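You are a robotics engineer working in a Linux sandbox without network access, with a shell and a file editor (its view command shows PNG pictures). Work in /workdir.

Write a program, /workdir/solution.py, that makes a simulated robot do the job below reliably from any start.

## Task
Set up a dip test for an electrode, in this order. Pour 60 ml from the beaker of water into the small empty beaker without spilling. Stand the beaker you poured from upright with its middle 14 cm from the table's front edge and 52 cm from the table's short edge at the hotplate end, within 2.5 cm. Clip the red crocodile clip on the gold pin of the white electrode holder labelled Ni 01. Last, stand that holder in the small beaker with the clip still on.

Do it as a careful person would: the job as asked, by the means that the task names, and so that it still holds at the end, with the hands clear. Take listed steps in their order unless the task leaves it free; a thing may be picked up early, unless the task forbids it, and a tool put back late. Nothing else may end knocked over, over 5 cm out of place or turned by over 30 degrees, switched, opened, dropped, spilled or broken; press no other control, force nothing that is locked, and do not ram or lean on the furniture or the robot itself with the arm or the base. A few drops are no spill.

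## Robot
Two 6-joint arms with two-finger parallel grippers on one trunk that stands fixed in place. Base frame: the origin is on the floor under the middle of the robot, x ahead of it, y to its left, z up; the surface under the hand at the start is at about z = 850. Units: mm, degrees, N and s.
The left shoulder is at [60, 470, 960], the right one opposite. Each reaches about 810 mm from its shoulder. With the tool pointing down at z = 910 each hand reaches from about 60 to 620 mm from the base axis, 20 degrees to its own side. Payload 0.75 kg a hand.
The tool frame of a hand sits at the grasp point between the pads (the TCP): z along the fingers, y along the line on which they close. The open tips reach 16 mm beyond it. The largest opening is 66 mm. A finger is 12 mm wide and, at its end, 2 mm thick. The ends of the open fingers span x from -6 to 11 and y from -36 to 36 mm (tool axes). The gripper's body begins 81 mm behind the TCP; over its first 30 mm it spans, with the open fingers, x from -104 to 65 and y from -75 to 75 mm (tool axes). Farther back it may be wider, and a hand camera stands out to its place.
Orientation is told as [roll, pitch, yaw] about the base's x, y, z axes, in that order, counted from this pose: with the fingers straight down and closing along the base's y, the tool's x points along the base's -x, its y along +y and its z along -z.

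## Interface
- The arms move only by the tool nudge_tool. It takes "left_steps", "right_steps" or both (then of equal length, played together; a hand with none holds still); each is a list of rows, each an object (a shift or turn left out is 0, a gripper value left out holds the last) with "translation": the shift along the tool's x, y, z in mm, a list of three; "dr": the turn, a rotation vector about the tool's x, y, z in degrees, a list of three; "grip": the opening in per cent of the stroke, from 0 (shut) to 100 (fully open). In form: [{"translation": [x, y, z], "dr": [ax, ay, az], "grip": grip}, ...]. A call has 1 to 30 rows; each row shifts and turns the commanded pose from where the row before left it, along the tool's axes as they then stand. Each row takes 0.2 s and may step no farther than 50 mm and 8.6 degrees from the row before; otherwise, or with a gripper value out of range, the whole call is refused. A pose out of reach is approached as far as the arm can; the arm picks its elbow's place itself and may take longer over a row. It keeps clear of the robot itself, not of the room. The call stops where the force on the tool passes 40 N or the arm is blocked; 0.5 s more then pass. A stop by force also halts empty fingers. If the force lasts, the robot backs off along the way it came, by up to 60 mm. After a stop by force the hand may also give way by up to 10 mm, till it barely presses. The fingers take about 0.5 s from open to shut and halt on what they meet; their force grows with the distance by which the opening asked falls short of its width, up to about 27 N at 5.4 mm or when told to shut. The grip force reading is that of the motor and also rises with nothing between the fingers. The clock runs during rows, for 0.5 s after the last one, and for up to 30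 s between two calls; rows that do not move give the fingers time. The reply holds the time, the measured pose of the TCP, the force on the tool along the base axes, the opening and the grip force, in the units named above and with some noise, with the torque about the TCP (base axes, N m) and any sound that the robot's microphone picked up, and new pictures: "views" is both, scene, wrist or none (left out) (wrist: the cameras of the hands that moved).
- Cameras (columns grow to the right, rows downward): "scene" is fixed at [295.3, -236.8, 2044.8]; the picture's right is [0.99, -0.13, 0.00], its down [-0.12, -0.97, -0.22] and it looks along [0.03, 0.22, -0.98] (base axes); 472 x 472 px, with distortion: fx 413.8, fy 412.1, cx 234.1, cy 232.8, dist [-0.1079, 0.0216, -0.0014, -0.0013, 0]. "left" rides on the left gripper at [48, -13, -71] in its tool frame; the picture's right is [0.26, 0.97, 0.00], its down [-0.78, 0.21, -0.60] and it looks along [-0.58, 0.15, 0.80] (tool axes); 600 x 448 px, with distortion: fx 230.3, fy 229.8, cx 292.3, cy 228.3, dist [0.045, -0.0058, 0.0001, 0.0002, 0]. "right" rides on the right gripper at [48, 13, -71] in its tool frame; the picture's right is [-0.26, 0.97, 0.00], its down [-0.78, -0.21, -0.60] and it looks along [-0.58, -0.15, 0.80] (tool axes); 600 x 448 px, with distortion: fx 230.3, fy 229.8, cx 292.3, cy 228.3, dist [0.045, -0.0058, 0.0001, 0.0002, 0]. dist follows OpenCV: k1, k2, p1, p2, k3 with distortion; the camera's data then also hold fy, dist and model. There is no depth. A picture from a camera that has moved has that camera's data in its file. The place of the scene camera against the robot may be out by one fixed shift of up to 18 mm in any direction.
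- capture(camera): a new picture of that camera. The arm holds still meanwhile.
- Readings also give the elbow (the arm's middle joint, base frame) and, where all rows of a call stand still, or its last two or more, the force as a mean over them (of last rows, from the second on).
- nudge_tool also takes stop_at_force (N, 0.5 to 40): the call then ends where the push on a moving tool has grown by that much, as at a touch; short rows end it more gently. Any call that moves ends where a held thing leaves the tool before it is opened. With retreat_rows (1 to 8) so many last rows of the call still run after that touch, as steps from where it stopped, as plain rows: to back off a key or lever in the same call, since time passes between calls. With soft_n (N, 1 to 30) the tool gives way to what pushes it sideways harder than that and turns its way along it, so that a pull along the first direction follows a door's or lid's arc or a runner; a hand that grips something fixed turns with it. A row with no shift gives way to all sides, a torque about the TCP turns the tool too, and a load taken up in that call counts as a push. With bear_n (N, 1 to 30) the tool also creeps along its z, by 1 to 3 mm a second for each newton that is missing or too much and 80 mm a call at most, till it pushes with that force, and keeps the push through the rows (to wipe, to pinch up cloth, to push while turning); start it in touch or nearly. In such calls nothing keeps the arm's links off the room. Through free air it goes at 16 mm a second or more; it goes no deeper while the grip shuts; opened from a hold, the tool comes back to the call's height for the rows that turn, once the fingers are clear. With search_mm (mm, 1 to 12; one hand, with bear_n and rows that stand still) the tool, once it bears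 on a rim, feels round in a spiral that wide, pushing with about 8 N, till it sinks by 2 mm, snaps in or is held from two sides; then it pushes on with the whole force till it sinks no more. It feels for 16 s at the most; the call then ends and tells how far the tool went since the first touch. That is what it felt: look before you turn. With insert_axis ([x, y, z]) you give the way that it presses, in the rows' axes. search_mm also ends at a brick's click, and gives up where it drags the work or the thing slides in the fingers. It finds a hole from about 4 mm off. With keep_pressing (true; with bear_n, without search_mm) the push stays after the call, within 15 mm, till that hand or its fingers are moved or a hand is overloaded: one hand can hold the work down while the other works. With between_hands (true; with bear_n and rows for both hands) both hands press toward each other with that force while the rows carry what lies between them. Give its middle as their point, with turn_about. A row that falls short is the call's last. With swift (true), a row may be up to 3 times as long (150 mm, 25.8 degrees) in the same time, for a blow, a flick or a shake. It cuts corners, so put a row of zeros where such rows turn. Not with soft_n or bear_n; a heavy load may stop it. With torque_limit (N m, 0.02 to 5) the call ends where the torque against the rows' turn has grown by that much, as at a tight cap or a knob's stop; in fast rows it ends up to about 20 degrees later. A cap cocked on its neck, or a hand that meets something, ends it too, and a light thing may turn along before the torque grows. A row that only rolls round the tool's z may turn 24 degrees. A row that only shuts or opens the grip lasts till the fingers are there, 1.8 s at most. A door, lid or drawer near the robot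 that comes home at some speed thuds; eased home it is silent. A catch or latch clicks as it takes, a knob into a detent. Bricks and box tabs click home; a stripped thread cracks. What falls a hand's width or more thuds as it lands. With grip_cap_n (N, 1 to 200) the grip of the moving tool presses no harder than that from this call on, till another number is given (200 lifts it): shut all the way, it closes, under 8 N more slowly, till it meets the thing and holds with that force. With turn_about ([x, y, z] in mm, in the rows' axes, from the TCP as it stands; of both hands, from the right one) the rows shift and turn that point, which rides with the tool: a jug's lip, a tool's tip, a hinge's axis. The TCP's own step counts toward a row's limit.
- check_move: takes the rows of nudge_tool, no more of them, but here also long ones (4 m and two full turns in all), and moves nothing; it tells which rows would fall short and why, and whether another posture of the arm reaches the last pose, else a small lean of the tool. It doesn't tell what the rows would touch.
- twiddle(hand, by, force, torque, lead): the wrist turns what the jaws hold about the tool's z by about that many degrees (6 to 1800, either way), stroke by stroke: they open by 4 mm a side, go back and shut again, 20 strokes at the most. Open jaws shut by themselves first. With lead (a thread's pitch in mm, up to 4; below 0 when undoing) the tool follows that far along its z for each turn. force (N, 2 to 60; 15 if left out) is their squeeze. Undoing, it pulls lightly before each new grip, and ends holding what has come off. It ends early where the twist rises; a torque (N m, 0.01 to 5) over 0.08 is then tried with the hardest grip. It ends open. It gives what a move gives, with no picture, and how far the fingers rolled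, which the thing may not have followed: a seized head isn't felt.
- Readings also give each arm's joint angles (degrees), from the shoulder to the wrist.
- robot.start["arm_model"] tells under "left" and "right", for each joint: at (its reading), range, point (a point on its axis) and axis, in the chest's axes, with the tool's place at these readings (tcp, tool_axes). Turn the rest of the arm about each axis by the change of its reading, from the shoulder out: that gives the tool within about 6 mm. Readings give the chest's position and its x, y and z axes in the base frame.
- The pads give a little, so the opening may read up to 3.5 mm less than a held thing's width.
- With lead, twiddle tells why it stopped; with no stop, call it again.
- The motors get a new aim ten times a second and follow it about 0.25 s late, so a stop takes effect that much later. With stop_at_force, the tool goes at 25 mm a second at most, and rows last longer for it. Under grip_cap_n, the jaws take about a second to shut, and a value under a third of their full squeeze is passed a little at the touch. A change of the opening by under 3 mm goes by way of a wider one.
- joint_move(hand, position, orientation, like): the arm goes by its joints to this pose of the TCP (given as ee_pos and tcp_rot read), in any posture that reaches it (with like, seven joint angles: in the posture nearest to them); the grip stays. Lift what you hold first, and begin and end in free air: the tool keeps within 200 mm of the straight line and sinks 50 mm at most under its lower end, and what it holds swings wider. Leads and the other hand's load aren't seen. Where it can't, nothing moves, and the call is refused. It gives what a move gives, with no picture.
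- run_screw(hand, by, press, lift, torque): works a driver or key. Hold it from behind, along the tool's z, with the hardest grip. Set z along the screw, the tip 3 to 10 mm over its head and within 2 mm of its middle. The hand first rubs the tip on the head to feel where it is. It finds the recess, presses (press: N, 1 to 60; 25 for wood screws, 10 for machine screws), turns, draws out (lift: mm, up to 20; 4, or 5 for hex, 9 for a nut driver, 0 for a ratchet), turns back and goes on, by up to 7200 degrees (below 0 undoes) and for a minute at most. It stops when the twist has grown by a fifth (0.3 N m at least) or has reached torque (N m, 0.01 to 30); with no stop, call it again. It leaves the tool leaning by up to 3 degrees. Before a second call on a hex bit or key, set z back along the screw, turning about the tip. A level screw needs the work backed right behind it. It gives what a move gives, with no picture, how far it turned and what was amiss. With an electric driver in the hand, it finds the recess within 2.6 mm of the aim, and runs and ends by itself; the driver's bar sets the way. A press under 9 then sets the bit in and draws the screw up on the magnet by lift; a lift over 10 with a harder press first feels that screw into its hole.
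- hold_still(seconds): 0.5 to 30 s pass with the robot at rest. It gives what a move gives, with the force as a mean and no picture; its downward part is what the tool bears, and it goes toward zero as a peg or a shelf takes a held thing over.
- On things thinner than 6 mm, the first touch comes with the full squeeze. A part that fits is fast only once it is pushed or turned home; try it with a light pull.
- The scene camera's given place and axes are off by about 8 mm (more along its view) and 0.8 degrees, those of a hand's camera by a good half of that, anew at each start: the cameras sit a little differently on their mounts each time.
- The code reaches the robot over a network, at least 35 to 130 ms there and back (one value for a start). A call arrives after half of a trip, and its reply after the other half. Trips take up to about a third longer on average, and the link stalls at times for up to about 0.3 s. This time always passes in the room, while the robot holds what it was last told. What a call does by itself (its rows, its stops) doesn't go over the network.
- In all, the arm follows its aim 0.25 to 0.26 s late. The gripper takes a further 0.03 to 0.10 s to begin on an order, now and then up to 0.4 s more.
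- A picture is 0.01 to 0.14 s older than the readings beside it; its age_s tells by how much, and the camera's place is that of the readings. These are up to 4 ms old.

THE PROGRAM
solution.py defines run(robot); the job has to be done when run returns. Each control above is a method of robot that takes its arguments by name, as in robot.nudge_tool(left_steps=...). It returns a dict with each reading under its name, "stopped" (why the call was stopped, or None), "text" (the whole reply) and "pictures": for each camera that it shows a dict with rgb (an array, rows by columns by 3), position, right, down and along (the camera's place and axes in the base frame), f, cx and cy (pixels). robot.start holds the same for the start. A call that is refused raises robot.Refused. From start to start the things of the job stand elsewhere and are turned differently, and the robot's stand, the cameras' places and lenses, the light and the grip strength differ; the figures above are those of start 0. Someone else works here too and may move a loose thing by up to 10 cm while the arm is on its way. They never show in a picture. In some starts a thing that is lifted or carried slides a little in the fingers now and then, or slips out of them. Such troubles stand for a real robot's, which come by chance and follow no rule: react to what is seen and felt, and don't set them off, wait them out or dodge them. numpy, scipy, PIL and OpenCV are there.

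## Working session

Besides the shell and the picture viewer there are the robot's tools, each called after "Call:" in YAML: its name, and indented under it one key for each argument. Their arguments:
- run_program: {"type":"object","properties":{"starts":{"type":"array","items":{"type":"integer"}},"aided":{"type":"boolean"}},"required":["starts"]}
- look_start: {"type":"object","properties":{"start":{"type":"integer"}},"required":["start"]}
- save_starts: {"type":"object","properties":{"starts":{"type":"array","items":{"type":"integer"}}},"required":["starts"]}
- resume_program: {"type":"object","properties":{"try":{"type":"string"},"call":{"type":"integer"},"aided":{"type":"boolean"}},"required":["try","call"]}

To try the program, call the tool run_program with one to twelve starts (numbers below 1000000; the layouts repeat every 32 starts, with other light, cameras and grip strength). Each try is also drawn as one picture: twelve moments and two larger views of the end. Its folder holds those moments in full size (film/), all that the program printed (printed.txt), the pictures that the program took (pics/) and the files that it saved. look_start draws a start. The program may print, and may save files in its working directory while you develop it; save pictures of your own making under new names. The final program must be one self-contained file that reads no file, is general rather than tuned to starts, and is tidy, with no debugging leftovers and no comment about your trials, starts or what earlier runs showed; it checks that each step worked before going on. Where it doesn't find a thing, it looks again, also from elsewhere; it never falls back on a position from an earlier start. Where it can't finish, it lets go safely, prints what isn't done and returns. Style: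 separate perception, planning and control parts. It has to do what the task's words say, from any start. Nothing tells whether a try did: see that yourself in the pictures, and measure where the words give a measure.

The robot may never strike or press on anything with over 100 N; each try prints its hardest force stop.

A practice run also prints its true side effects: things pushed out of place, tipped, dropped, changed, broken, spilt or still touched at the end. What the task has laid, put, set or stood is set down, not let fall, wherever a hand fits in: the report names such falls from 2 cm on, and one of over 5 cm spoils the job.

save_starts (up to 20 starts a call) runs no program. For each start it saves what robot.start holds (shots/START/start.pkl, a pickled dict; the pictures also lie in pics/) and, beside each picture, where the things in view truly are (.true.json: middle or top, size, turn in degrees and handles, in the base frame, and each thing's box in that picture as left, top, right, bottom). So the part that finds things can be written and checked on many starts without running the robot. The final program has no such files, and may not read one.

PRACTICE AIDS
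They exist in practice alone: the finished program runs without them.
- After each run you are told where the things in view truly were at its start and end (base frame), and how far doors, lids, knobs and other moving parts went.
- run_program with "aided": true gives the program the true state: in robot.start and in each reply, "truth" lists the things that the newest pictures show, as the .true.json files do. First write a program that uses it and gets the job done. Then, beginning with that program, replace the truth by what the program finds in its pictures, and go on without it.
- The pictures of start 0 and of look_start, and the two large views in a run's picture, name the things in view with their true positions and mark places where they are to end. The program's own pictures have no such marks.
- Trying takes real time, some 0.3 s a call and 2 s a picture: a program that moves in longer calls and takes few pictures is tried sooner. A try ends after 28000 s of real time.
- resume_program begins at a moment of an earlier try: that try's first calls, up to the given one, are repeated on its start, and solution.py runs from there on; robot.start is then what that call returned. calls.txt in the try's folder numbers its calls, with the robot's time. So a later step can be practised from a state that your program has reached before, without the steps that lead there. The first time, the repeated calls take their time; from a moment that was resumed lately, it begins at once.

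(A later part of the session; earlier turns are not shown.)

```bash
cd /workdir && cat parts/75_water.py parts/80_run.py
```

```text
# ---- the work with the water

def required(plan, what):
    if plan is None:
        raise Failure(f"there is no free way to {what}")
    return plan


class WaterWork:
    """The left hand pours and stands the beaker; the right hand watches the small beaker."""

    DOSE, HELD_BACK = 60.0, 13.0
    FROM_FRONT, FROM_SIDE = 140.0, 520.0
    ANY_SPOUT = range(-180, 180, 15)

    def __init__(self, bench):
        self.bench, self.arm, self.watcher = bench, bench.left, bench.right
        self.poured = 0.0
        self.hold = self.pouring = None

    @property
    def goal(self):
        return at_height((self.bench.front + self.FROM_FRONT, self.bench.side - self.FROM_SIDE), 0)

    def space(self):
        return self.bench.space(self.arm)

    def locate_beakers(self):
        self.bench.rest(self.watcher)
        small = self.bench.locate(self.arm, SMALL_BEAKER)
        return self.bench.locate(self.arm, WATER_BEAKER), small

    def pour(self):
        for _ in range(4):
            water, small = self.locate_beakers()
            if self.poured:
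                self.poured = small.ml
            if self.poured > self.DOSE - 5:
                return
            tilts = tilt_leaving(water.ml), tilt_leaving(water.ml - self.DOSE + self.poured)
            plan = plan_pour(self.space(), self.arm.q, water, small, tilts)
            if plan:
                break
            self.shift(*required(plan_turn(self.space(), self.arm.q, water, small, self.goal, tilts), "turn the beaker's spout"))
        route, pour, postures = required(plan, "pour")
        self.pick_up(route, pour.held, postures)
        self.tip(self.carry_to_pour(tilts), water.ml)

    def stand(self):
        if self.arm.holds():
            self.set_down(places_around(self.goal, self.bench.watched_small(self.watcher)), self.ANY_SPOUT)
        for _ in range(3):
            self.bench.rest(self.watcher)
            if norm(self.bench.locate(self.arm, WATER_BEAKER).foot - self.goal) < 19:
                return
            water, small = self.locate_beakers()
            move = plan_move(self.space(), self.arm.q, water, places_around(self.goal, small), self.ANY_SPOUT)
            self.shift(*required(move, "move the beaker to its place"))
        raise Failure("the beaker doesn't stand at its place")

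    def shift(self, route, held, place, spout):
        """Pick the beaker up and stand it anew."""
        self.pick_up(route, held, self.approach_postures(hand_at(held, place, spout)))
        self.set_down([place], spout + np.array([0, -10, 10, -20, 20]))

    def approach_postures(self, grasp):
        return [q for pose in sampled(side_approach(grasp), 30.0) for q in self.arm.calibration.postures(pose)]

    def pick_up(self, route, held, later_postures):
        """Take the beaker from the side and lift it a little. It is carried by the planned hold and poured by the measured one."""
        arm, water = self.arm, self.bench.things[WATER_BEAKER]
        grasp = water.pose @ held.inverse()
        arm.swing(route)
        self.bench.check_small(self.bench.watch(self.watcher, self.approach_postures(grasp) + later_postures))
        self.offset_of(water)
        _, behind, _ = side_approach(grasp)
        arm.move(behind, speed=70)
        near = behind.toward(grasp, 0.4).shifted(self.offset_of(water))
        arm.move(near, speed=25)
        offset = self.offset_of(water)
        arm.settle(behind.toward(grasp, 0.4).shifted(offset), 0.8)
        arm.move(grasp.shifted(offset), speed=25)
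        arm.grasp(WATER_BEAKER, water.pose.shifted(offset), (55.0, 64.0))
        self.hold, arm.held = arm.held.shifted(-arm.held.pos * [0, 1, 0]), held
        lifted = arm.pose.shifted(CARRY_HEIGHT * UP)
        arm.move(lifted, speed=25)
        arm.settle(lifted, 2.0)

    def offset_of(self, water):
        """How far to the side of its known place the approaching hand sees the beaker, or else the watching one."""
        for arm in (self.arm, self.watcher):
            seen = water.refitted([arm.look()], 7.0)
            if seen.score > 0.15 and norm(seen.foot - water.foot) < 9:
                across = self.arm.pose.rot[:, 1] * [1, 1, 0]
                return (seen.foot - water.foot) @ across * across
        raise Failure("the beaker of water isn't where it was")

    def check_hold(self):
        """Follow a small slide of the beaker in the fingers; after a large one it has to be taken anew."""
        views = [self.arm.look(), self.watcher.look()]
        self.hold, score = hold_seen(views, WATER_BEAKER, self.arm.pose, self.hold, 1.5, 5.0)
        slide, turn = self.hold.gap(self.arm.held)
        if score < 0.19 or slide > 14 or turn > 12 or not self.arm.holds():
            raise Failure("the beaker has slipped in the fingers")

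    def carry_to_pour(self, tilts):
        """Bring the beaker to the start of a pour beside the small one."""
        self.check_hold()
        small = self.bench.watched_small(self.watcher)
        for _ in range(3):
            pour, way = required(plan_pour_from_hand(self.space(), self.arm.q, self.arm.held, small, tilts), "pour")
            self.arm.swing(way, speed=70, turn_speed=20)
            small = self.bench.watched_small(self.watcher)
            if small is pour.small:
                return pour
        raise Failure("the small beaker doesn't stay in its place")

    @property
    def tilt(self):
        """How far the held beaker leans toward the small one."""
        axis = (self.arm.pose @ self.pouring.held).rot[:, 2]
        return math.degrees(math.atan2(axis @ heading(self.pouring.direction), axis[2]))

    def tilt_to(self, tilt, rate, shorts=()):
        """Tilt the beaker, then bring its lip forward in these steps, as the stream weakens and curls back."""
        rows = 1 + int(abs(tilt - self.tilt) / (rate * Arm.ROW_TIME))
        poses = [self.pouring.pose(angle) for angle in np.linspace(self.tilt, tilt, rows + 1)[1:]]
        for short in shorts:
            self.pouring = replace(self.pouring, short=min(short, self.pouring.short))
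            poses.append(self.pouring.pose(tilt))
        self.arm.trace(poses)

    def follow_hold(self):
        """Keep the lip in its place if the beaker has slid."""
        self.check_hold()
        if self.hold is not self.pouring.held:
            self.pouring = replace(self.pouring, held=self.hold)
            self.arm.move(self.pouring.pose(self.tilt), speed=15, turn_speed=8)

    def tip(self, pour, staying):
        """Pour most of the dose briskly, then read the level in the small beaker and add what it lacks."""
        self.pouring = pour
        self.follow_hold()
        self.tilt_to(pour.first_flow - 8, 10.0)
        self.follow_hold()
        self.arm.settle(self.pouring.pose(pour.first_flow - 8), 1.5, 0.7)
        self.arm.wait(1.5)
        self.bench.check_small(self.watcher.look())
        for aim in (max(self.DOSE - self.HELD_BACK, self.poured + 2), self.DOSE, self.DOSE, self.DOSE):
            lacking, self.poured = aim - self.poured, aim
            self.tilt_to(tilt_leaving(staying - lacking), 13.0, (7.0, 4.0, 1.0))
            self.arm.wait(2.5)
            self.poured = self.level_near(aim)
            if self.poured > self.DOSE - 3:
                self.right_beaker()
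                return
            self.follow_hold()
            staying = staying_at(self.tilt)
        raise Failure("too little water has flowed")

    def level_near(self, expected):
        """Millilitres in the small beaker as the watching hand sees them."""
        views = [self.watcher.look(), self.watcher.look()]
        self.bench.check_small(views[-1])
        level = water_in(views, self.pouring.small)
        if abs(level - expected) > 22:
            raise Failure("the level in the small beaker can't be read from there")
        return level

    def right_beaker(self):
        """Bring the tilted beaker upright again."""
        self.arm.move(*[pose.shifted(5 * UP) for pose in self.pouring.poses(self.tilt, 0)[1:]], speed=70, turn_speed=25)
        self.pouring = None

    def set_down(self, places, spouts):
        way, _, _ = required(plan_standing(self.space(), self.arm.q, self.arm.held, places, spouts), "stand the beaker")
        self.arm.swing(way, speed=70, turn_speed=20)
        self.let_go()

    def let_go(self):
        """Lower the beaker until it stands, open the fingers and back off below its flared rim."""
        arm = self.arm
        if arm.holds():
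            arm.touch_down((arm.pose @ arm.held).pos[2] - TABLE_Z + 16)
        beaker = arm.pose @ arm.held
        self.bench.things[WATER_BEAKER] = Beaker(WATER_BEAKER, at_height(beaker.pos, 0), azimuth_of(beaker.rot[:, 0]))
        arm.release(STROKE)
        low = replace(arm.pose, pos=at_height(arm.pose.pos, min(arm.pose.pos[2] - TABLE_Z + 1, 50)))
        arm.move(low, side_approach(low)[1], speed=25)
        self.bench.withdraw(arm)

    def put_down(self):
        """After a failure, stand the beaker where it is, or as near as there is room."""
        arm = self.arm
        if self.pouring:
            self.right_beaker()
        if arm.holds():
            self.bench.small_stays(self.watcher.look())
            small, beaker = self.bench.things[SMALL_BEAKER], arm.pose @ arm.held
            place, spout = at_height(beaker.pos, 0), azimuth_of(beaker.rot[:, 0])
            plan = plan_standing(self.space(), arm.q, arm.held, places_around(place, small, (20, 45)), self.ANY_SPOUT)
            if plan and not standing_way(self.space(), arm.q, arm.held, place, spout):
                arm.swing(plan[0], speed=70, turn_speed=20)
        if arm.load:
            self.let_go()


# ---- the job

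TRIES = 6


def clear_hands(bench, works):
    """Set down whatever the hands hold and raise them. Returns whether both are empty."""
    for work in works:
        for _ in range(3):
            try:
                work.put_down()
                bench.withdraw(work.arm)
                break
            except Failure as failure:
                print(f"While letting go: {failure}.")
    return all(work.arm.load is None for work in works)


def attempt(name, step, bench, works):
    """Do a step, beginning it anew with empty hands after each failure. Returns whether it was done."""
    for _ in range(TRIES):
        try:
            step()
            return True
        except Failure as failure:
            print(f"Could not {name}: {failure}.")
            if not clear_hands(bench, works):
                break
    return False


def run(robot):
    bench = Bench(robot)
    works = water, electrode = WaterWork(bench), ElectrodeWork(bench)
    steps = [("survey the table", bench.survey),
             ("pour 60 ml into the small beaker", water.pour),
             ("stand the beaker at its place", water.stand),
             ("clip the red clip on the holder's pin", electrode.clip_on),
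             ("stand the holder in the small beaker", electrode.dip),
             ("see that the beaker is still at its place", water.stand),
             ("take the hands back", bench.rest_both)]
    for index, (name, step) in enumerate(steps):
        if not attempt(name, step, bench, works):
            print("Not done: " + "; ".join(name for name, _ in steps[index:]) + ".")
            return
    print("The dip test is set up.")
```

```bash
cd /workdir && cat parts/50_plan.py parts/55_moves.py
```

```text
# ================================================================= planning

def hand_points(opening):
    """Points on the outside of the gripper, in the tool frame."""
    points = []
    for back in np.linspace(0, 97, 17):
        xs = np.linspace(-1.5 - 0.36 * back, 9.5 + 0.22 * back + 0.15 * max(back - 35, 0), 6)
        for y in (opening / 2 + 0.09 * back, opening / 2 + 2 + 0.46 * back):
            points += [[x, side * y, 16 - back] for x in xs for side in (1, -1)]
    for z in (-81, -111):
        points += [[x, y, z] for x in np.linspace(-104, 65, 9) for y in np.linspace(-75, 75, 9)]
    points += [[x, y, -66] for x in (38, 60) for y in (-25, 0, 25)]
    points += [[*(50 * heading(angle))[:2], z] for angle in range(0, 360, 45) for z in (-140, -175, -210)]
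    return np.array(points, float)


def arm_points(calibration, q, hand):
    """Points on the outside of a forearm and of its hand at these joint readings."""
    _, joints, axes = calibration.chain.links(q)
    across = np.array([axes[2], np.cross(axes[2], axes[3])])
    girth = 48 * np.array([heading(angle)[:2] for angle in range(0, 360, 60)]) @ across
    forearm = np.linspace(joints[2], joints[3], 9)[:, None] + girth + calibration.values[12:]
    return np.vstack([calibration.tool(q).apply(hand), forearm.reshape(-1, 3)])


def sampled(poses, step=12.0, angle=4.0):
    """Poses at short intervals along the straight lines through the given ones."""
    samples = [poses[0]]
    for start, end in zip(poses, poses[1:]):
        distance, turn = start.gap(end)
        count = max(1, math.ceil(distance / step), math.ceil(turn / angle))
        samples += [start.toward(end, (index + 1) / count) for index in range(count)]
    return samples


def strain(chain, q):
    """Grows where the wrist or the elbow is nearly straight, or a joint is near its end."""
    return max(0.0, 20 - abs(q[4])) / 10 + max(0.0, 50 - q[2]) / 8 + max(0.0, 10 - chain.room(q)) / 5


@dataclass
class Space:
    """The room in which one arm may move, with what it has to keep clear of."""

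    calibration: Calibration
    hand: np.ndarray
    other_arm: cKDTree
    beakers: list
    back: float
    floor: float = 25.0
    gap: float = 20.0
    sight: float = 0.95

    def margin(self, q):
        """By how much the arm keeps its distances at these joint readings."""
        points = arm_points(self.calibration, q, self.hand)
        height = points[:, 2] - TABLE_Z
        return min(height.min() - self.floor,
                   np.maximum(self.back - points[:, 0], height - EQUIPMENT_HEIGHT).min(),
                   self.other_arm.query(points, distance_upper_bound=80)[0].min() - 30,
                   *[beaker.distance(points) - self.gap for beaker in self.beakers])

    def line(self, poses, q):
        """Postures that take the tool smoothly and freely through the poses from near q, or None."""
        postures = []
        for pose in sampled(poses):
            q = nearest(self.calibration.postures(pose), q)
            if q is None or (postures and abs(q - postures[-1]).max() > 20):
                return None
            postures.append(q)
        return postures if all(self.margin(q) >= 0 for q in postures[::-1]) else None

    def strain(self, *poses):
        """The strain of the easiest postures for these poses, added up; infinite out of reach."""
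        return sum(min((strain(self.calibration.chain, q) for q in self.calibration.postures(pose)), default=math.inf)
                   for pose in poses)

    def ways_to(self, start, pose):
        """The free routes to each posture for a pose."""
        goals = sorted(self.calibration.postures(pose), key=lambda q: strain(self.calibration.chain, q) + abs(q - start).max() / 200)
        return filter(None, (self.route(start, q) for q in goals if self.margin(q) >= 0))

    def route(self, start, goal):
        """Postures to swing through on a free way from start to goal, or None."""
        least = min(0.0, self.margin(start) - 1)

        def free(a, b):
            return all(self.margin(q) >= least for q in np.linspace(a, b, 2 + int(abs((b - a) * [2, 2, 2, 1, 1, 1]).max() / 4)))

        for lift, fold in ((0, 0), (7, 0), (15, 0), (25, 0), (25, 25), (45, 35)):
            way = [start, *[q + [0, -lift, fold, 0, 0, 0] for q in (start, goal) if lift], goal]
            if all(self.calibration.chain.room(q) > 0 for q in way[1:]) and all(map(free, way, way[1:])):
                return way[1:]
        return None

    def hides(self, camera, target):
        """Whether the other arm stands in the cone from the camera to a ball around the target, up to its share `sight`."""
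        shares = np.linspace(0.1, self.sight, 12)
        return bool((self.other_arm.query(camera + shares[:, None] * (target - camera))[0] < 10 + 30 * shares).any())

    def viewpoint(self, start, target, distances, cost):
        """A route to a posture whose camera sees the target; cost rates the line of sight."""
        mount = self.calibration.mount()
        sight = rotation([0, -17, 0]) @ UP
        options = []
        for azimuth in range(-180, 180, 15):
            for lean in range(-80, 61, 10):
                rot = tool_rotation(azimuth, lean)
                for rank, distance in enumerate(distances):
                    camera = target - distance * rot @ sight
                    for q in self.calibration.postures(Pose(camera - rot @ (mount.pos * [1, 0, 1]), rot)):
                        effort = abs(q - start).max() / 120 + strain(self.calibration.chain, q)
                        options.append((cost(rot @ sight) + 0.7 * rank + effort, camera, q))
        for _, camera, q in sorted(options, key=lambda option: option[0]):
            if self.margin(q) >= 0 and not self.hides(camera, target):
                way = self.route(start, q)
                if way:
                    return way
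        return None


def cheapest(options):
    """The options that can be had, cheapest first; each begins with its cost."""
    return sorted((option for option in options if option[0] < math.inf), key=lambda option: option[0])


def touching(space, gap=6.0):
    """The space for work at the table's top."""
    return replace(space, floor=-6.0, gap=gap)


# ---- handling the beaker of water

CARRY_HEIGHT = 20.0
OUTFLOW_HEIGHT = 82.0
BEAKER_HOLDS = ((38.0, 60.0), (45.0, 67.0))


def beaker_holds():
    """Poses of the beaker in the hand: held low from the side, with its spout more or less aside."""
    return [Pose(height * UP, tool_rotation(-aside, lean)).inverse()
            for height, lean in BEAKER_HOLDS for aside in range(-60, 61, 15)]


def hand_at(held, foot, spout):
    """The tool's pose that has the held beaker upright at this place."""
    return Pose(foot, rotation(spout * UP)) @ held.inverse()


def side_approach(grasp):
    """Poses that take the open hand from above down behind a beaker and around it."""
    behind = grasp.shifted(-55 * heading(azimuth_of(grasp.rot[:, 2])))
    return [behind.shifted(100 * UP), behind, grasp]


def hand_and_beaker(held):
    return np.vstack([hand_points(2 * WATER_BEAKER.radius), held.apply(WATER_BEAKER.surface())])


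def with_beaker(space, held):
    """The space of a hand that carries the beaker."""
    others = [beaker for beaker in space.beakers if beaker.kind is not WATER_BEAKER]
    return replace(space, hand=hand_and_beaker(held), beakers=others, floor=12.0, gap=4.0)


def beaker_pickups(space, start, water, held):
    """Free routes to the approach of a hold, each with the posture once the beaker is lifted."""
    grasp = water.pose @ held.inverse()
    approach = side_approach(grasp)
    beside = replace(with_beaker(space, held), hand=hand_points(STROKE), gap=7.0)
    for route in space.ways_to(start, approach[0]):
        postures = beside.line([*approach, grasp.shifted(CARRY_HEIGHT * UP)], route[-1])
        if postures:
            yield route, postures[-1]


def upright_way(space, q, held, foot, spout):
    """Postures that carry the beaker upright and low to a place, straight or by a detour, or None."""
    start, end = space.calibration.tool(q), hand_at(held, foot, spout)
    start = start.shifted(max(0.0, end.pos[2] - start.pos[2]) * UP)
    halfway = start.toward(end, 0.5)
    aside = heading(azimuth_of(end.pos - start.pos) + 90)
    return next(filter(None, (space.line([start, halfway.shifted(detour * aside), end], q) for detour in (0, 35, -35, 70, -70))), None)


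def staying_at(tilts):
    """How much water can stay in the big beaker at these tilts."""
    bore = WATER_BEAKER.bore
    across = np.linspace(-bore, bore, 101)
    depths = OUTFLOW_HEIGHT - WATER_BEAKER.FLOOR - np.multiply.outer(np.tan(np.radians(tilts)), bore - across)
    return np.maximum(depths, 0) @ (2 * np.sqrt(bore ** 2 - across ** 2)) * (across[1] - across[0]) / 1000


def tilt_leaving(ml):
    """The tilt at which this much water stays in the big beaker."""
    tilts = np.arange(0.0, 85.0, 0.5)
    return float(np.interp(-ml, -staying_at(tilts), tilts))


@dataclass
class Pour:
    """A pour over the spout in one direction, with the lip low over the small beaker and short of its middle."""

    small: Beaker
    direction: float
    first_flow: float
    held: Pose
    short: float = 8.5

    GAP = 5.0

    @cached_property
    def outside(self):
        return hand_and_beaker(self.held)

    def pose(self, tilt):
        ahead = heading(self.direction)
        rot = rotation(tilt * np.cross(UP, ahead)) @ rotation(self.direction * UP)
        back = np.interp(tilt, [0, self.first_flow - 5], [54, self.short])
        lip = at_height(self.small.foot - back * ahead, self.small.kind.height)
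        tool = Pose(lip - rot @ WATER_BEAKER.lip, rot) @ self.held.inverse()
        out, over = self.small.out_and_over(tool.apply(self.outside))
        lift = max((self.GAP - over - 3 * np.maximum(out - self.GAP, 0)).max(), CARRY_HEIGHT - self.small.kind.height - over.min())
        return tool.shifted(lift * UP)

    def poses(self, start, end):
        return [self.pose(tilt) for tilt in np.linspace(start, end, 2 + int(abs(end - start) / 3))]

    def fall(self, tilt):
        """How far above the small beaker's rim the lip is."""
        return (self.pose(tilt) @ self.held).apply(WATER_BEAKER.lip)[2] - TABLE_Z - self.small.kind.height


def pour_options(space, held, small, tilts):
    """The pours that a hold allows between two tilts, with their costs."""
    for direction in range(-180, 180, 15):
        pour = Pour(small, direction, tilts[0], held)
        cost = space.strain(pour.pose(tilts[1] + 6))
        if cost < math.inf:
            yield cost + space.strain(pour.pose(0), pour.pose(tilts[0])) + sum(map(pour.fall, tilts)) / 8, pour


def pour_way(space, q, pour, last_tilt):
    """Postures that carry the lifted beaker to a pour's start, and those of the pour itself, or None."""
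    space = with_beaker(space, pour.held)
    carry = upright_way(replace(space, gap=8.0), q, pour.held, (pour.pose(0) @ pour.held).pos, pour.direction)
    tipping = carry and replace(space, gap=2.0).line(pour.poses(0, last_tilt + 6), carry[-1])
    return (carry, tipping) if tipping else None


def plan_pour(space, start, water, small, tilts):
    """The best way to pick the beaker up and pour: the route to it, the pour and its postures, or None."""
    options, pickups = [], {}
    for index, held in enumerate(beaker_holds()):
        cost = space.strain(*side_approach(water.pose @ held.inverse()))
        if cost < math.inf:
            pickups[index] = list(beaker_pickups(space, start, water, held))
        if pickups.get(index):
            options += [(cost / 2 + more + abs(wrap(pour.direction - water.spout)) / 90, index, pour)
                        for more, pour in pour_options(space, held, small, tilts)]
    for _, index, pour in cheapest(options)[:40]:
        for route, lifted in pickups[index]:
            way = pour_way(space, lifted, pour, tilts[1])
            if way:
                return route, pour, way[0] + way[1]
    return None


def plan_pour_from_hand(space, q, held, small, tilts):
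    """The best pour for the beaker as it is held, and the postures that carry it to its start, or None."""
    spout = azimuth_of((space.calibration.tool(q) @ held).rot[:, 0])
    options = [(cost + abs(wrap(pour.direction - spout)) / 90, pour) for cost, pour in pour_options(space, held, small, tilts)]
    for _, pour in cheapest(options):
        way = pour_way(space, q, pour, tilts[1])
        if way:
            return pour, way[0]
    return None


def standing_way(space, q, held, place, spout):
    """Postures that carry the beaker over a place where the hand can then let it go, or None."""
    carrying = replace(with_beaker(space, held), gap=8.0)
    way = upright_way(carrying, q, held, at_height(place, CARRY_HEIGHT), spout)
    leaving = side_approach(hand_at(held, place, spout))[::-1]
    return way if way and replace(carrying, hand=hand_points(STROKE)).line(leaving, way[-1]) else None


def plan_standing(space, q, held, places, spouts):
    """A way to stand the held beaker at the first place that has room: its postures, the place and the spout."""
    spout_now = azimuth_of((space.calibration.tool(q) @ held).rot[:, 0])
    for place in places:
        options = [(space.strain(*side_approach(hand_at(held, place, spout))) + abs(wrap(spout - spout_now)) / 90, spout)
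                   for spout in spouts]
        for _, spout in cheapest(options):
            way = standing_way(space, q, held, place, spout)
            if way:
                return way, place, spout
    return None


def plan_move(space, start, water, places, spouts):
    """A way to pick the beaker up and stand it anew: the route to it, the hold, the place and the spout, or None."""
    holds = [Pose(height * UP, tool_rotation(aside, lean)).inverse() for height, lean in BEAKER_HOLDS for aside in range(-180, 180, 15)]
    for _, held in cheapest((space.strain(*side_approach(water.pose @ held.inverse())), held) for held in holds):
        for route, lifted in beaker_pickups(space, start, water, held):
            standing = plan_standing(space, lifted, held, places, spouts)
            if standing:
                return route, held, *standing[1:]
    return None


def plan_turn(space, start, water, small, goal, tilts):
    """A move of the beaker after which a pour can be planned; failing that, one that brings that nearer."""
    best = azimuth_of(goal - space.calibration.chain.shoulder) - 30
    moves = []
    near_goal = max((goal + 55 * heading(angle) for angle in (30, 90)), key=lambda place: norm(place - small.foot))
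    for place in (water.foot, near_goal):
        for spout in best + np.array([0, -45, 45, -75, 75, -105, 105, -135]):
            move = plan_move(space, start, water, [place], [spout])
            turned = replace(water, foot=place, spout=spout)
            if move and plan_pour(replace(space, beakers=[turned, small]), start, turned, small, tilts):
                return move
            moves += [move] if move else []
    return min(moves, key=lambda move: abs(wrap(move[3] - best)), default=None)


def places_around(goal, small, reaches=(8, 16)):
    """The goal and the places near it, first those that leave the small beaker room."""
    places = [goal] + [goal + reach * heading(angle) for reach in reaches for angle in range(0, 360, 60)]
    return sorted(places, key=lambda place: norm(place - goal) + 2 * max(0.0, 85 - norm(place - small.foot)))


# ---- handling the clip and the holder

CLIP_OPENING, HOLDER_OPENING = 38.0, 32.0
PIN_GAP = 7.0
HOVER = 100.0
HOLDER_HOME = (400.0, -150.0)


def top_grasp(pose, along, lean, turn=0.0, aside=0.0, roll=0.0):
    """The tool over a place along a lying thing, with its fingertips just clear of the table."""
    rot = rotation(roll * pose.rot[:, 0]) @ tool_rotation(azimuth_of(pose.rot[:, 0]) + turn, lean)
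    tips = block((-1.5, 9.5), (-HOLDER_OPENING / 2, HOLDER_OPENING / 2), (16,)) @ rot.T
    grasp = Pose(pose.apply([along, 0, 0]) - rot @ [4, 0, 11] + aside, rot)
    return grasp.shifted((TABLE_Z + 1.3 - grasp.pos[2] - tips[:, 2].min()) * UP)


def clip_grasp(clip, lean):
    """The clip's body and lever between the fingers, its jaws in the camera's view."""
    return top_grasp(clip, -31.0, lean, aside=-5.5 * clip.rot[:, 1] * [1, 1, 0])


def holder_grasp(holder, lean):
    """The holder's cap between the fingers, with the hand leaning back over the pin."""
    return top_grasp(holder, 0.0, -lean, turn=180.0)


def top_pickups(space, start, grasp, opening):
    """Free routes to a place above a grasp, each with the posture at the grasp."""
    hover = grasp.shifted(HOVER * UP)
    for route in space.ways_to(start, hover):
        way = replace(touching(space), hand=hand_points(opening)).line([hover, grasp], route[-1])
        if way:
            yield route, way[-1]


def without_roll(held):
    """A held thing's pose in the hand, turned about its length so that its y axis goes with the hand's."""
    along = held.rot[:, 0]
    up = unit(np.cross(along, [0, -np.sign(along[0]), 0]))
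    return Pose(held.pos, np.column_stack([along, np.cross(up, along), up]))


def before_pin(holder, held, distance):
    """The tool's pose that has the held clip in line with the pin, its jaws' tip this far from the pin's."""
    return Pose(holder.apply([PIN_TIP - distance, 0, 0]), holder.rot) @ without_roll(held).inverse()


def low_way(space, q, end, height=22.0):
    """Postures that lift the tool a little, take it over a pose and lower it there, or None."""
    start = space.calibration.tool(q)
    top = max(start.pos[2], end.pos[2] + height) - TABLE_Z
    return space.line([start, replace(start, pos=at_height(start.pos, top)), replace(end, pos=at_height(end.pos, top)), end], q)


def plan_clipping(space, start, clip, holder):
    """A route to the clip from which the hand can take it to the pin and push it on, and the hand's lean, or None."""
    low = replace(touching(space), hand=hand_points(CLIP_OPENING - 8))
    for _, lean in cheapest((space.strain(clip_grasp(clip, lean).shifted(HOVER * UP)) + abs(lean - 10) / 20, lean) for lean in (10, 20, 30, 0)):
        held = clip_grasp(clip, lean).inverse() @ clip
        ready, pushed = before_pin(holder, held, PIN_GAP), before_pin(holder, held, PIN_TIP - CLIPPED - 4)
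        for route, q in top_pickups(space, start, clip_grasp(clip, lean), CLIP_OPENING):
            way = low_way(low, q, ready)
            if way and low.line([ready, pushed, pushed.shifted(HOVER * UP)], way[-1]):
                return route, lean
    return None


def holder_upright(held, tip, azimuth, tilt):
    """The tool's pose, leaning toward the azimuth, that has the held holder's tip here and its top tilted back."""
    rise = math.degrees(math.atan2(held.rot[2, 0], held.rot[0, 0]))
    rot = tool_rotation(azimuth, 90 - rise + tilt)
    return Pose(tip - rot @ held.apply([PLATE_TIP, 0, 0]), rot)


def dip_poses(held, small, azimuth, tilt):
    """The tool with the holder's tip over the small beaker, with it on the bottom, and drawn back afterward."""
    over = holder_upright(held, at_height(small.foot, small.kind.height + 16), azimuth, tilt)
    down = holder_upright(held, at_height(small.foot + 4 * heading(azimuth), 4.0), azimuth, tilt)
    away = down.shifted(-75 * down.rot[:, 2])
    return over, down, away


def with_holder(space, held):
    """The space of a hand that carries the holder with the clip on it."""
    load = np.vstack([HOLDER.surface(), CLIP.surface() + [CLIPPED, 0, 0]])
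    return replace(space, hand=np.vstack([hand_points(15), held.apply(load)]), floor=20.0, gap=10.0)


def plan_dip(space, q, held, small):
    """A way from the lifted holder to the small beaker: the route to its rim, the hand's azimuth and the tilt, or None."""
    options = [(space.strain(*dip_poses(held, small, azimuth, tilt)) + abs(azimuth - 85) / 40 + abs(tilt - 16) / 6, azimuth, tilt)
               for azimuth in range(10, 161, 15) for tilt in (16, 8, 0)]
    beside = replace(touching(space, 4.0), hand=hand_points(HOLDER_OPENING))
    for _, azimuth, tilt in cheapest(options):
        poses = dip_poses(held, small, azimuth, tilt)
        for route in with_holder(space, held).ways_to(q, poses[0]):
            if beside.line(poses, route[-1]):
                return route, azimuth, tilt
    return None


def plan_holder(space, start, holder, small):
    """A route to the holder from which the hand can stand it in the small beaker, or None.

    With it come the hand's lean, its azimuth at the beaker and the postures that the arm will pass."""
    for lean in (33, 24, 15):
        grasp = holder_grasp(holder, lean)
        held = grasp.inverse() @ holder
        for route, low in top_pickups(space, start, grasp, HOLDER_OPENING):
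            dip = plan_dip(space, route[-1], held, small)
            if dip:
                stops = [low, route[-1], *dip[0]]
                stops += [nearest(space.calibration.postures(pose), stops[-1]) for pose in dip_poses(held, small, *dip[1:])]
                return route, lean, dip[1], [q for a, b in zip(stops, stops[1:]) for q in np.linspace(a, b, 4)]
    return None


def laying_pose(space, q, held, grasp):
    """Where to lay the lifted holder down: as near to its grasp as there is room."""
    space, start = touching(with_holder(space, held), 3.0), space.calibration.tool(q)
    places = [grasp.shifted(distance * heading(angle)) for distance in (0, 40, 80) for angle in (-90, -135, 180, 0)]
    return next((down for down in places if space.line([start, down.shifted(HOVER * UP), down], q)), grasp)


def plan_room(space, start, holder, clip, small, suits):
    """A way to draw and turn the lying holder to a place that suits: the route, the grasp and its end, or None."""
    middle = holder.apply([30, 0, 0])
    away, askew = azimuth_of(middle - small.foot), azimuth_of(holder.rot[:, 0])
    grasps = [top_grasp(holder, along, lean, turn, roll=roll)
              for roll in (0, 12, -12) for along in (30, 0, 60) for lean in (0, 15, -15, 30, -30) for turn in (0, 180)]
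    pickups = [(grasp, *pickup) for grasp in grasps if space.strain(grasp.shifted(HOVER * UP)) < math.inf
               for pickup in top_pickups(space, start, grasp, HOLDER_OPENING)]
    shifts = [distance * heading(away + angle) for distance in (30, 50, 70) for angle in (0, -40, 40, -80, 80)]
    shifts += [share * (at_height(HOLDER_HOME, middle[2] - TABLE_Z) - middle) for share in (0.3, 0.6, 1.0)]
    turns = (0.0,) if abs(askew) < 25 else (-askew, -askew / 2, 0.0)
    for moved in [holder.turned(turn * UP, middle).shifted(shift) for shift in shifts for turn in turns]:
        swept = np.vstack([pose.apply(HOLDER.surface()) for pose in sampled([holder, moved], angle=10.0)[1:]])
        if clip is not None and cKDTree(swept).query(clip.apply(CLIP.surface()))[0].min() < 12:
            continue
        if min(beaker.distance(swept) for beaker in space.beakers) < 0 or not suits(moved):
            continue
        for grasp, route, q in pickups:
            end = moved @ holder.inverse() @ grasp
            if replace(touching(space), hand=hand_points(HOLDER_OPENING)).line([grasp, end, end.shifted(HOVER * UP)], q):
                return route, grasp, end
    return None
```

```bash
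cd /workdir && cat dev/e15.py dev/x1.py dev/dev_common.py dev/log.py dev/pud.py dev/t28.py
```

```text
class Done(BaseException): pass
def pulse(self,top,rate,hold,back=40.,shorts=(8.5,8.5)):
    p=self.pouring; t0=self.tilt
    rows=math.ceil((top-t0)/(rate*.2))
    poses=[replace(p,short=shorts[0]).pose(a) for a in np.linspace(t0,top,rows+1)[1:]]
    poses+=[replace(p,short=s).pose(top) for s in np.linspace(*shorts,hold+1)[1:]]
    p=replace(p,short=shorts[1]); n=math.ceil((top-p.first_flow+4)/(back*.2))
    poses+=[p.pose(a).shifted(min(5,2.5*(i+1))*UP) for i,a in enumerate(np.linspace(top,p.first_flow-4,n+1)[1:])]
    self.pouring=p
    self.arm.trace(poses)
def tip(self,pour,staying):
    self.pouring = pour
    self.follow_hold()
    small=pour.small
    self.tilt_to(pour.first_flow - 8, 10.0)
    self.follow_hold()
    self.arm.settle(self.pouring.pose(pour.first_flow - 8), 1.5, 0.7)
    self.watcher.look()
    experiment(self,staying)
    self.watcher.look()
    self.right_beaker()
    v=[self.watcher.look(),self.watcher.look()]; print('final ml %.1f'%water_in(v,small))
    self.arm.move(self.arm.pose.shifted(90*heading(pour.direction+90*np.sign(np.cos(np.radians(pour.direction))+.01))),speed=70)
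    self.bench.look_at(self.watcher,small.foot-45*heading(pour.direction),(200,240),20.0,-90)
    raise Done
WaterWork.tip=tip
_run2=run
def run(robot):
    try: _run2(robot)
    except Done: pass
REPLAY=('027_start127',58)
def experiment(self,staying):
    pulse(self,57.5,30,4,shorts=(8.5,4))
import pickle
np.set_printoptions(precision=1,suppress=True,linewidth=170)
SH=np.array([12.5,-12.5,0])
def pack(d):
    d=dict(d); d['pictures']={k:dict(p,rgb=cv2.imencode('.png',p['rgb'])[1]) for k,p in (d.get('pictures') or {}).items()}; return d
def unpack(d):
    d=dict(d); d['pictures']={k:dict(p,rgb=cv2.imdecode(p['rgb'],1)) for k,p in d['pictures'].items()}; return d
REC=[]
REPLAY=None
class Spy:
    """dev: remembers the newest truth, records and replays"""
    def __init__(s,robot):
        s.r=robot; s.Refused=robot.Refused; s.truth={}; s.n=0; s.old=[]
        if REPLAY: s.old=pickle.load(open(f'/workdir/runs/{REPLAY[0]}/rec.pkl','rb'))[:REPLAY[1]+1]
        s.start=unpack(s.old[0][1]) if s.old else robot.start
        REC.append(('start',pack(s.start))); s.note(s.start)
    def note(s,d):
        for t in d.get('truth') or []:
            if t['name']=='electrode holder' and t['centre'][0]>700: continue
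            s.truth[t['name']]=t
    def __getattr__(s,k):
        def f(**kw):
            s.n+=1
            if s.n<len(s.old):
                assert s.old[s.n][0]==k,(s.n,k,s.old[s.n][0]); d=unpack(s.old[s.n][1])
                if s.n==len(s.old)-1: print('------ live from here')
            else: d=getattr(s.r,k)(**kw)
            REC.append((k,pack(d))); s.note(d)
            if d.get('stopped') or 'heard' in d.get('text',''): print('  !!',s.n,d.get('stopped'),d.get('heard'),[l for l in d['text'].split('\n') if 'heard' in l])
            return d
        return f
    def at(s,name): return np.array(s.truth[name]['centre'])+SH
VIEWS=[]
def keep(v,tag,**k):
    ok,b=cv2.imencode('.png',v.rgb)
    VIEWS.append(dict(tag=tag,png=b,pos=v.pose.pos,rot=v.pose.rot,focal=v.focal,centre=v.centre,dist=v.dist,free=np.packbits(v.free),tool=(v.tool.pos,v.tool.rot) if hasattr(v,'tool') else None,anchored=getattr(v,'anchored',None),**k)); return v
def dumpviews(): pickle.dump(VIEWS,open('views.pkl','wb')); pickle.dump(REC,open('rec.pkl','wb'))
# ---------------- dev logging
import sys as _sys
_run=run
NAMES={'beaker of water':'rinse beaker','small beaker':'small beaker','electrode holder':'electrode holder','red clip':'red crocodile clip'}
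SH=np.array([12.5,-11.8,0])
RB=None
def caller(n=2):
    out=[]; f=_sys._getframe(n)
    while f and len(out)<3:
        if not f.f_code.co_name.startswith(('<','_')): out.append(f.f_code.co_name)
        f=f.f_back
    return '/'.join(out[::-1])
def mid(kind,pose):
    return pose.apply([0,0,kind.height/2] if isinstance(kind,BeakerKind) else [32.5,0,0] if kind is HOLDER else [-26,-5.5,0])
def vs(kind,pose):
    t=RB.truth.get(NAMES[kind.name])
    if not t: return 'at %s'%pose.pos
    ax=pose.rot[:,2] if isinstance(kind,BeakerKind) else pose.rot[:,0]
    return 'err %s tilt %.1f/%s az %.0f/%s'%(mid(kind,pose)-RB.at(NAMES[kind.name]),math.degrees(math.acos(abs(ax[2]))),t['tilt'],azimuth_of(pose.rot[:,0]),t['yaw'])
LOG=open('log.txt','w')
def say(*a): _print('[%d]'%RB.n,*a,file=LOG,flush=True)
import builtins; _print=builtins.print
def print(*a): _print(*a); say('>>>',*a)
def wrap_method(cls,name,after):
    f=getattr(cls,name)
    def _g(self,*a,**k):
        r=f(self,*a,**k); after(self,r,*a,**k); return r
    setattr(cls,name,_g)
def wrap_function(name,after):
    f=globals()[name]
    def _g(*a,**k):
        import time; t=time.process_time(); r=f(*a,**k); after(r,time.process_time()-t,*a,**k); return r
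    globals()[name]=_g
def _kept(arm,v):
    v.tool=arm.pose; v.anchored=len(v.holes)>0
    keep(v,arm.side[0]+':'+caller(3),truth={k:dict(t) for k,t in RB.truth.items()},n=RB.n,held=None if arm.held is None else (arm.held.pos.copy(),arm.held.rot.copy()),opening=arm.opening,holes=len(v.holes),left=arm.calibration.leftover.copy())
wrap_method(Arm,'look',_kept)
wrap_method(Arm,'calibrate',lambda arm,views,s:([_kept(arm,v) for v in views],say(arm.side,'calibrated',arm.calibration.values,arm.calibration.base_shift,[len(v.holes) for v in views])))
def _surveyed(b,r):
    global SH
    SH=SH+whole_steps(b.left.calibration.base_shift-SH) if not RB.truth else SH+whole_steps(b.things[WATER_BEAKER].foot-RB.at('rinse beaker'))
    say('edges',b.front,b.side,'SH',SH,b.right.calibration.base_shift)
    for k,t in b.things.items(): say('   ',k.name,'%.2f'%t.score,vs(k,t.pose))
wrap_method(Bench,'survey',_surveyed)
wrap_method(Bench,'locate',lambda b,t,arm,k:say('located',arm.side,k.name,'%.2f'%t.score,vs(k,t.pose),'ml %.1f'%t.ml if isinstance(t,Beaker) else ''))
def _refit(t,r,views,reach):
    c=caller(3)
    if len(views)==1 and 'candidates' not in c: say('  refit',c,'v%d'%(len(VIEWS)-1),'holes',len(views[0].holes),'%.2f'%r.score,'by',(r.pose.pos-t.pose.pos)[:2],vs(r.kind,r.pose))
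wrap_method(Beaker,'refitted',_refit); wrap_method(Lying,'refitted',_refit)
wrap_method(Arm,'grasp',lambda arm,r,k,p,w:say('grasped',k.name,arm.opening,arm.held.pos))
wrap_function('hold_seen',lambda r,t,views,k,tool,held,turn,reach:say('  hold',caller(3),'v%d'%(len(VIEWS)-1),'holes',[len(v.holes) for v in views],'%.2f'%r[1],vs(k,tool@held),'' if r[0] is held else 'SLID by %s %s: %s'%(r[0].pos-held.pos,rotation_vector(r[0].rot@held.rot.T),vs(k,tool@r[0]))))
wrap_method(ElectrodeWork,'aim_clip',lambda w,r,*a:say('  aim clip',a,'v%d'%(len(VIEWS)-1),vs(CLIP,w.arm.pose@w.arm.held),'holder',vs(HOLDER,r)))
wrap_method(Arm,'touch_down',lambda arm,r,d:say('  touched down: asked %.1f, foot at %.1f'%(d,(arm.pose@arm.held).pos[2]-TABLE_Z),arm.force))
wrap_function('clip_on_pin',lambda r,t,views,h:say('  clip on pin %.1fs'%t,'%.2f'%r[1],r[0].pos))
wrap_function('holder_in_beaker',lambda r,t,views,s:say('  in beaker %.1fs'%t,'%.2f'%r[1],vs(HOLDER,r[0])))
wrap_function('water_in',lambda r,t,views,b:say('  water',b.kind.name,'v%d'%(len(VIEWS)-1),'%.1f'%r,'tilt',RB.truth.get('rinse beaker',{}).get('tilt')))
wrap_function('with_spout',lambda r,t,views,b:say('  spout %.0f lead %.3f'%(r[0].spout,r[1])))
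for _n in ('plan_pour','plan_pour_from_hand','plan_turn','plan_room','plan_clipping','plan_holder','plan_dip'):
    wrap_function(_n,lambda r,t,*a,_n=_n,**k:caller(3).count('plan')==0 and 'suits' not in caller(3) and say(_n,'%.1fs'%t,'NONE' if r is None else [('dir',x.direction,'hold',x.held.inverse().pos[2].round(),round(azimuth_of(x.held.inverse().rot[:,2]))) if isinstance(x,Pour) else x for x in r if isinstance(x,(Pour,int,float))]))
def run(robot):
    global RB
    RB=Spy(robot)
    try: _run(RB)
    finally: dumpviews(); print('calls',RB.n,'views',len(VIEWS))
import sys,re; sys.path.insert(0,'/workdir/dev')
from util import *; from mont import mont
load_parts(globals())
ims=[];names=[]
for run in sys.argv[2:]:
    V=load_views(run,globals())
    idx=[i for i,v in enumerate(V) if v.tag.endswith('level_near')]
    if not idx: continue
    for i in ([idx[1],idx[-1]+1] if sys.argv[1]=='2' else [idx[-1]+1]):
        v=V[i]; ims.append(v.rgb[90:330,130:450,::-1].copy()); names.append(f'{run} {i}')
mont(ims,4,'/workdir/view/a.png',1.2,names)
import sys; sys.path.insert(0,'/workdir/dev')
from util import *
load_parts(globals())
run=sys.argv[1]; V=load_views(run,globals()); S=run_shift(V,globals())
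T={int(l.split()[0]):float(l.split()[1]) for l in open(f'runs/{run}/calls.txt') if l[0].isdigit()}
t=V[-1].d['truth']['small beaker']; small=Beaker(SMALL_BEAKER,at_height(np.array(t['centre'])+S,0),t['yaw'])
for i,v in enumerate(V):
    if i>=int(sys.argv[2]): print(i,v.tag,T.get(v.d['n']),v.d['truth']['rinse beaker']['tilt'],'%.1f'%water_in([v],small))
```

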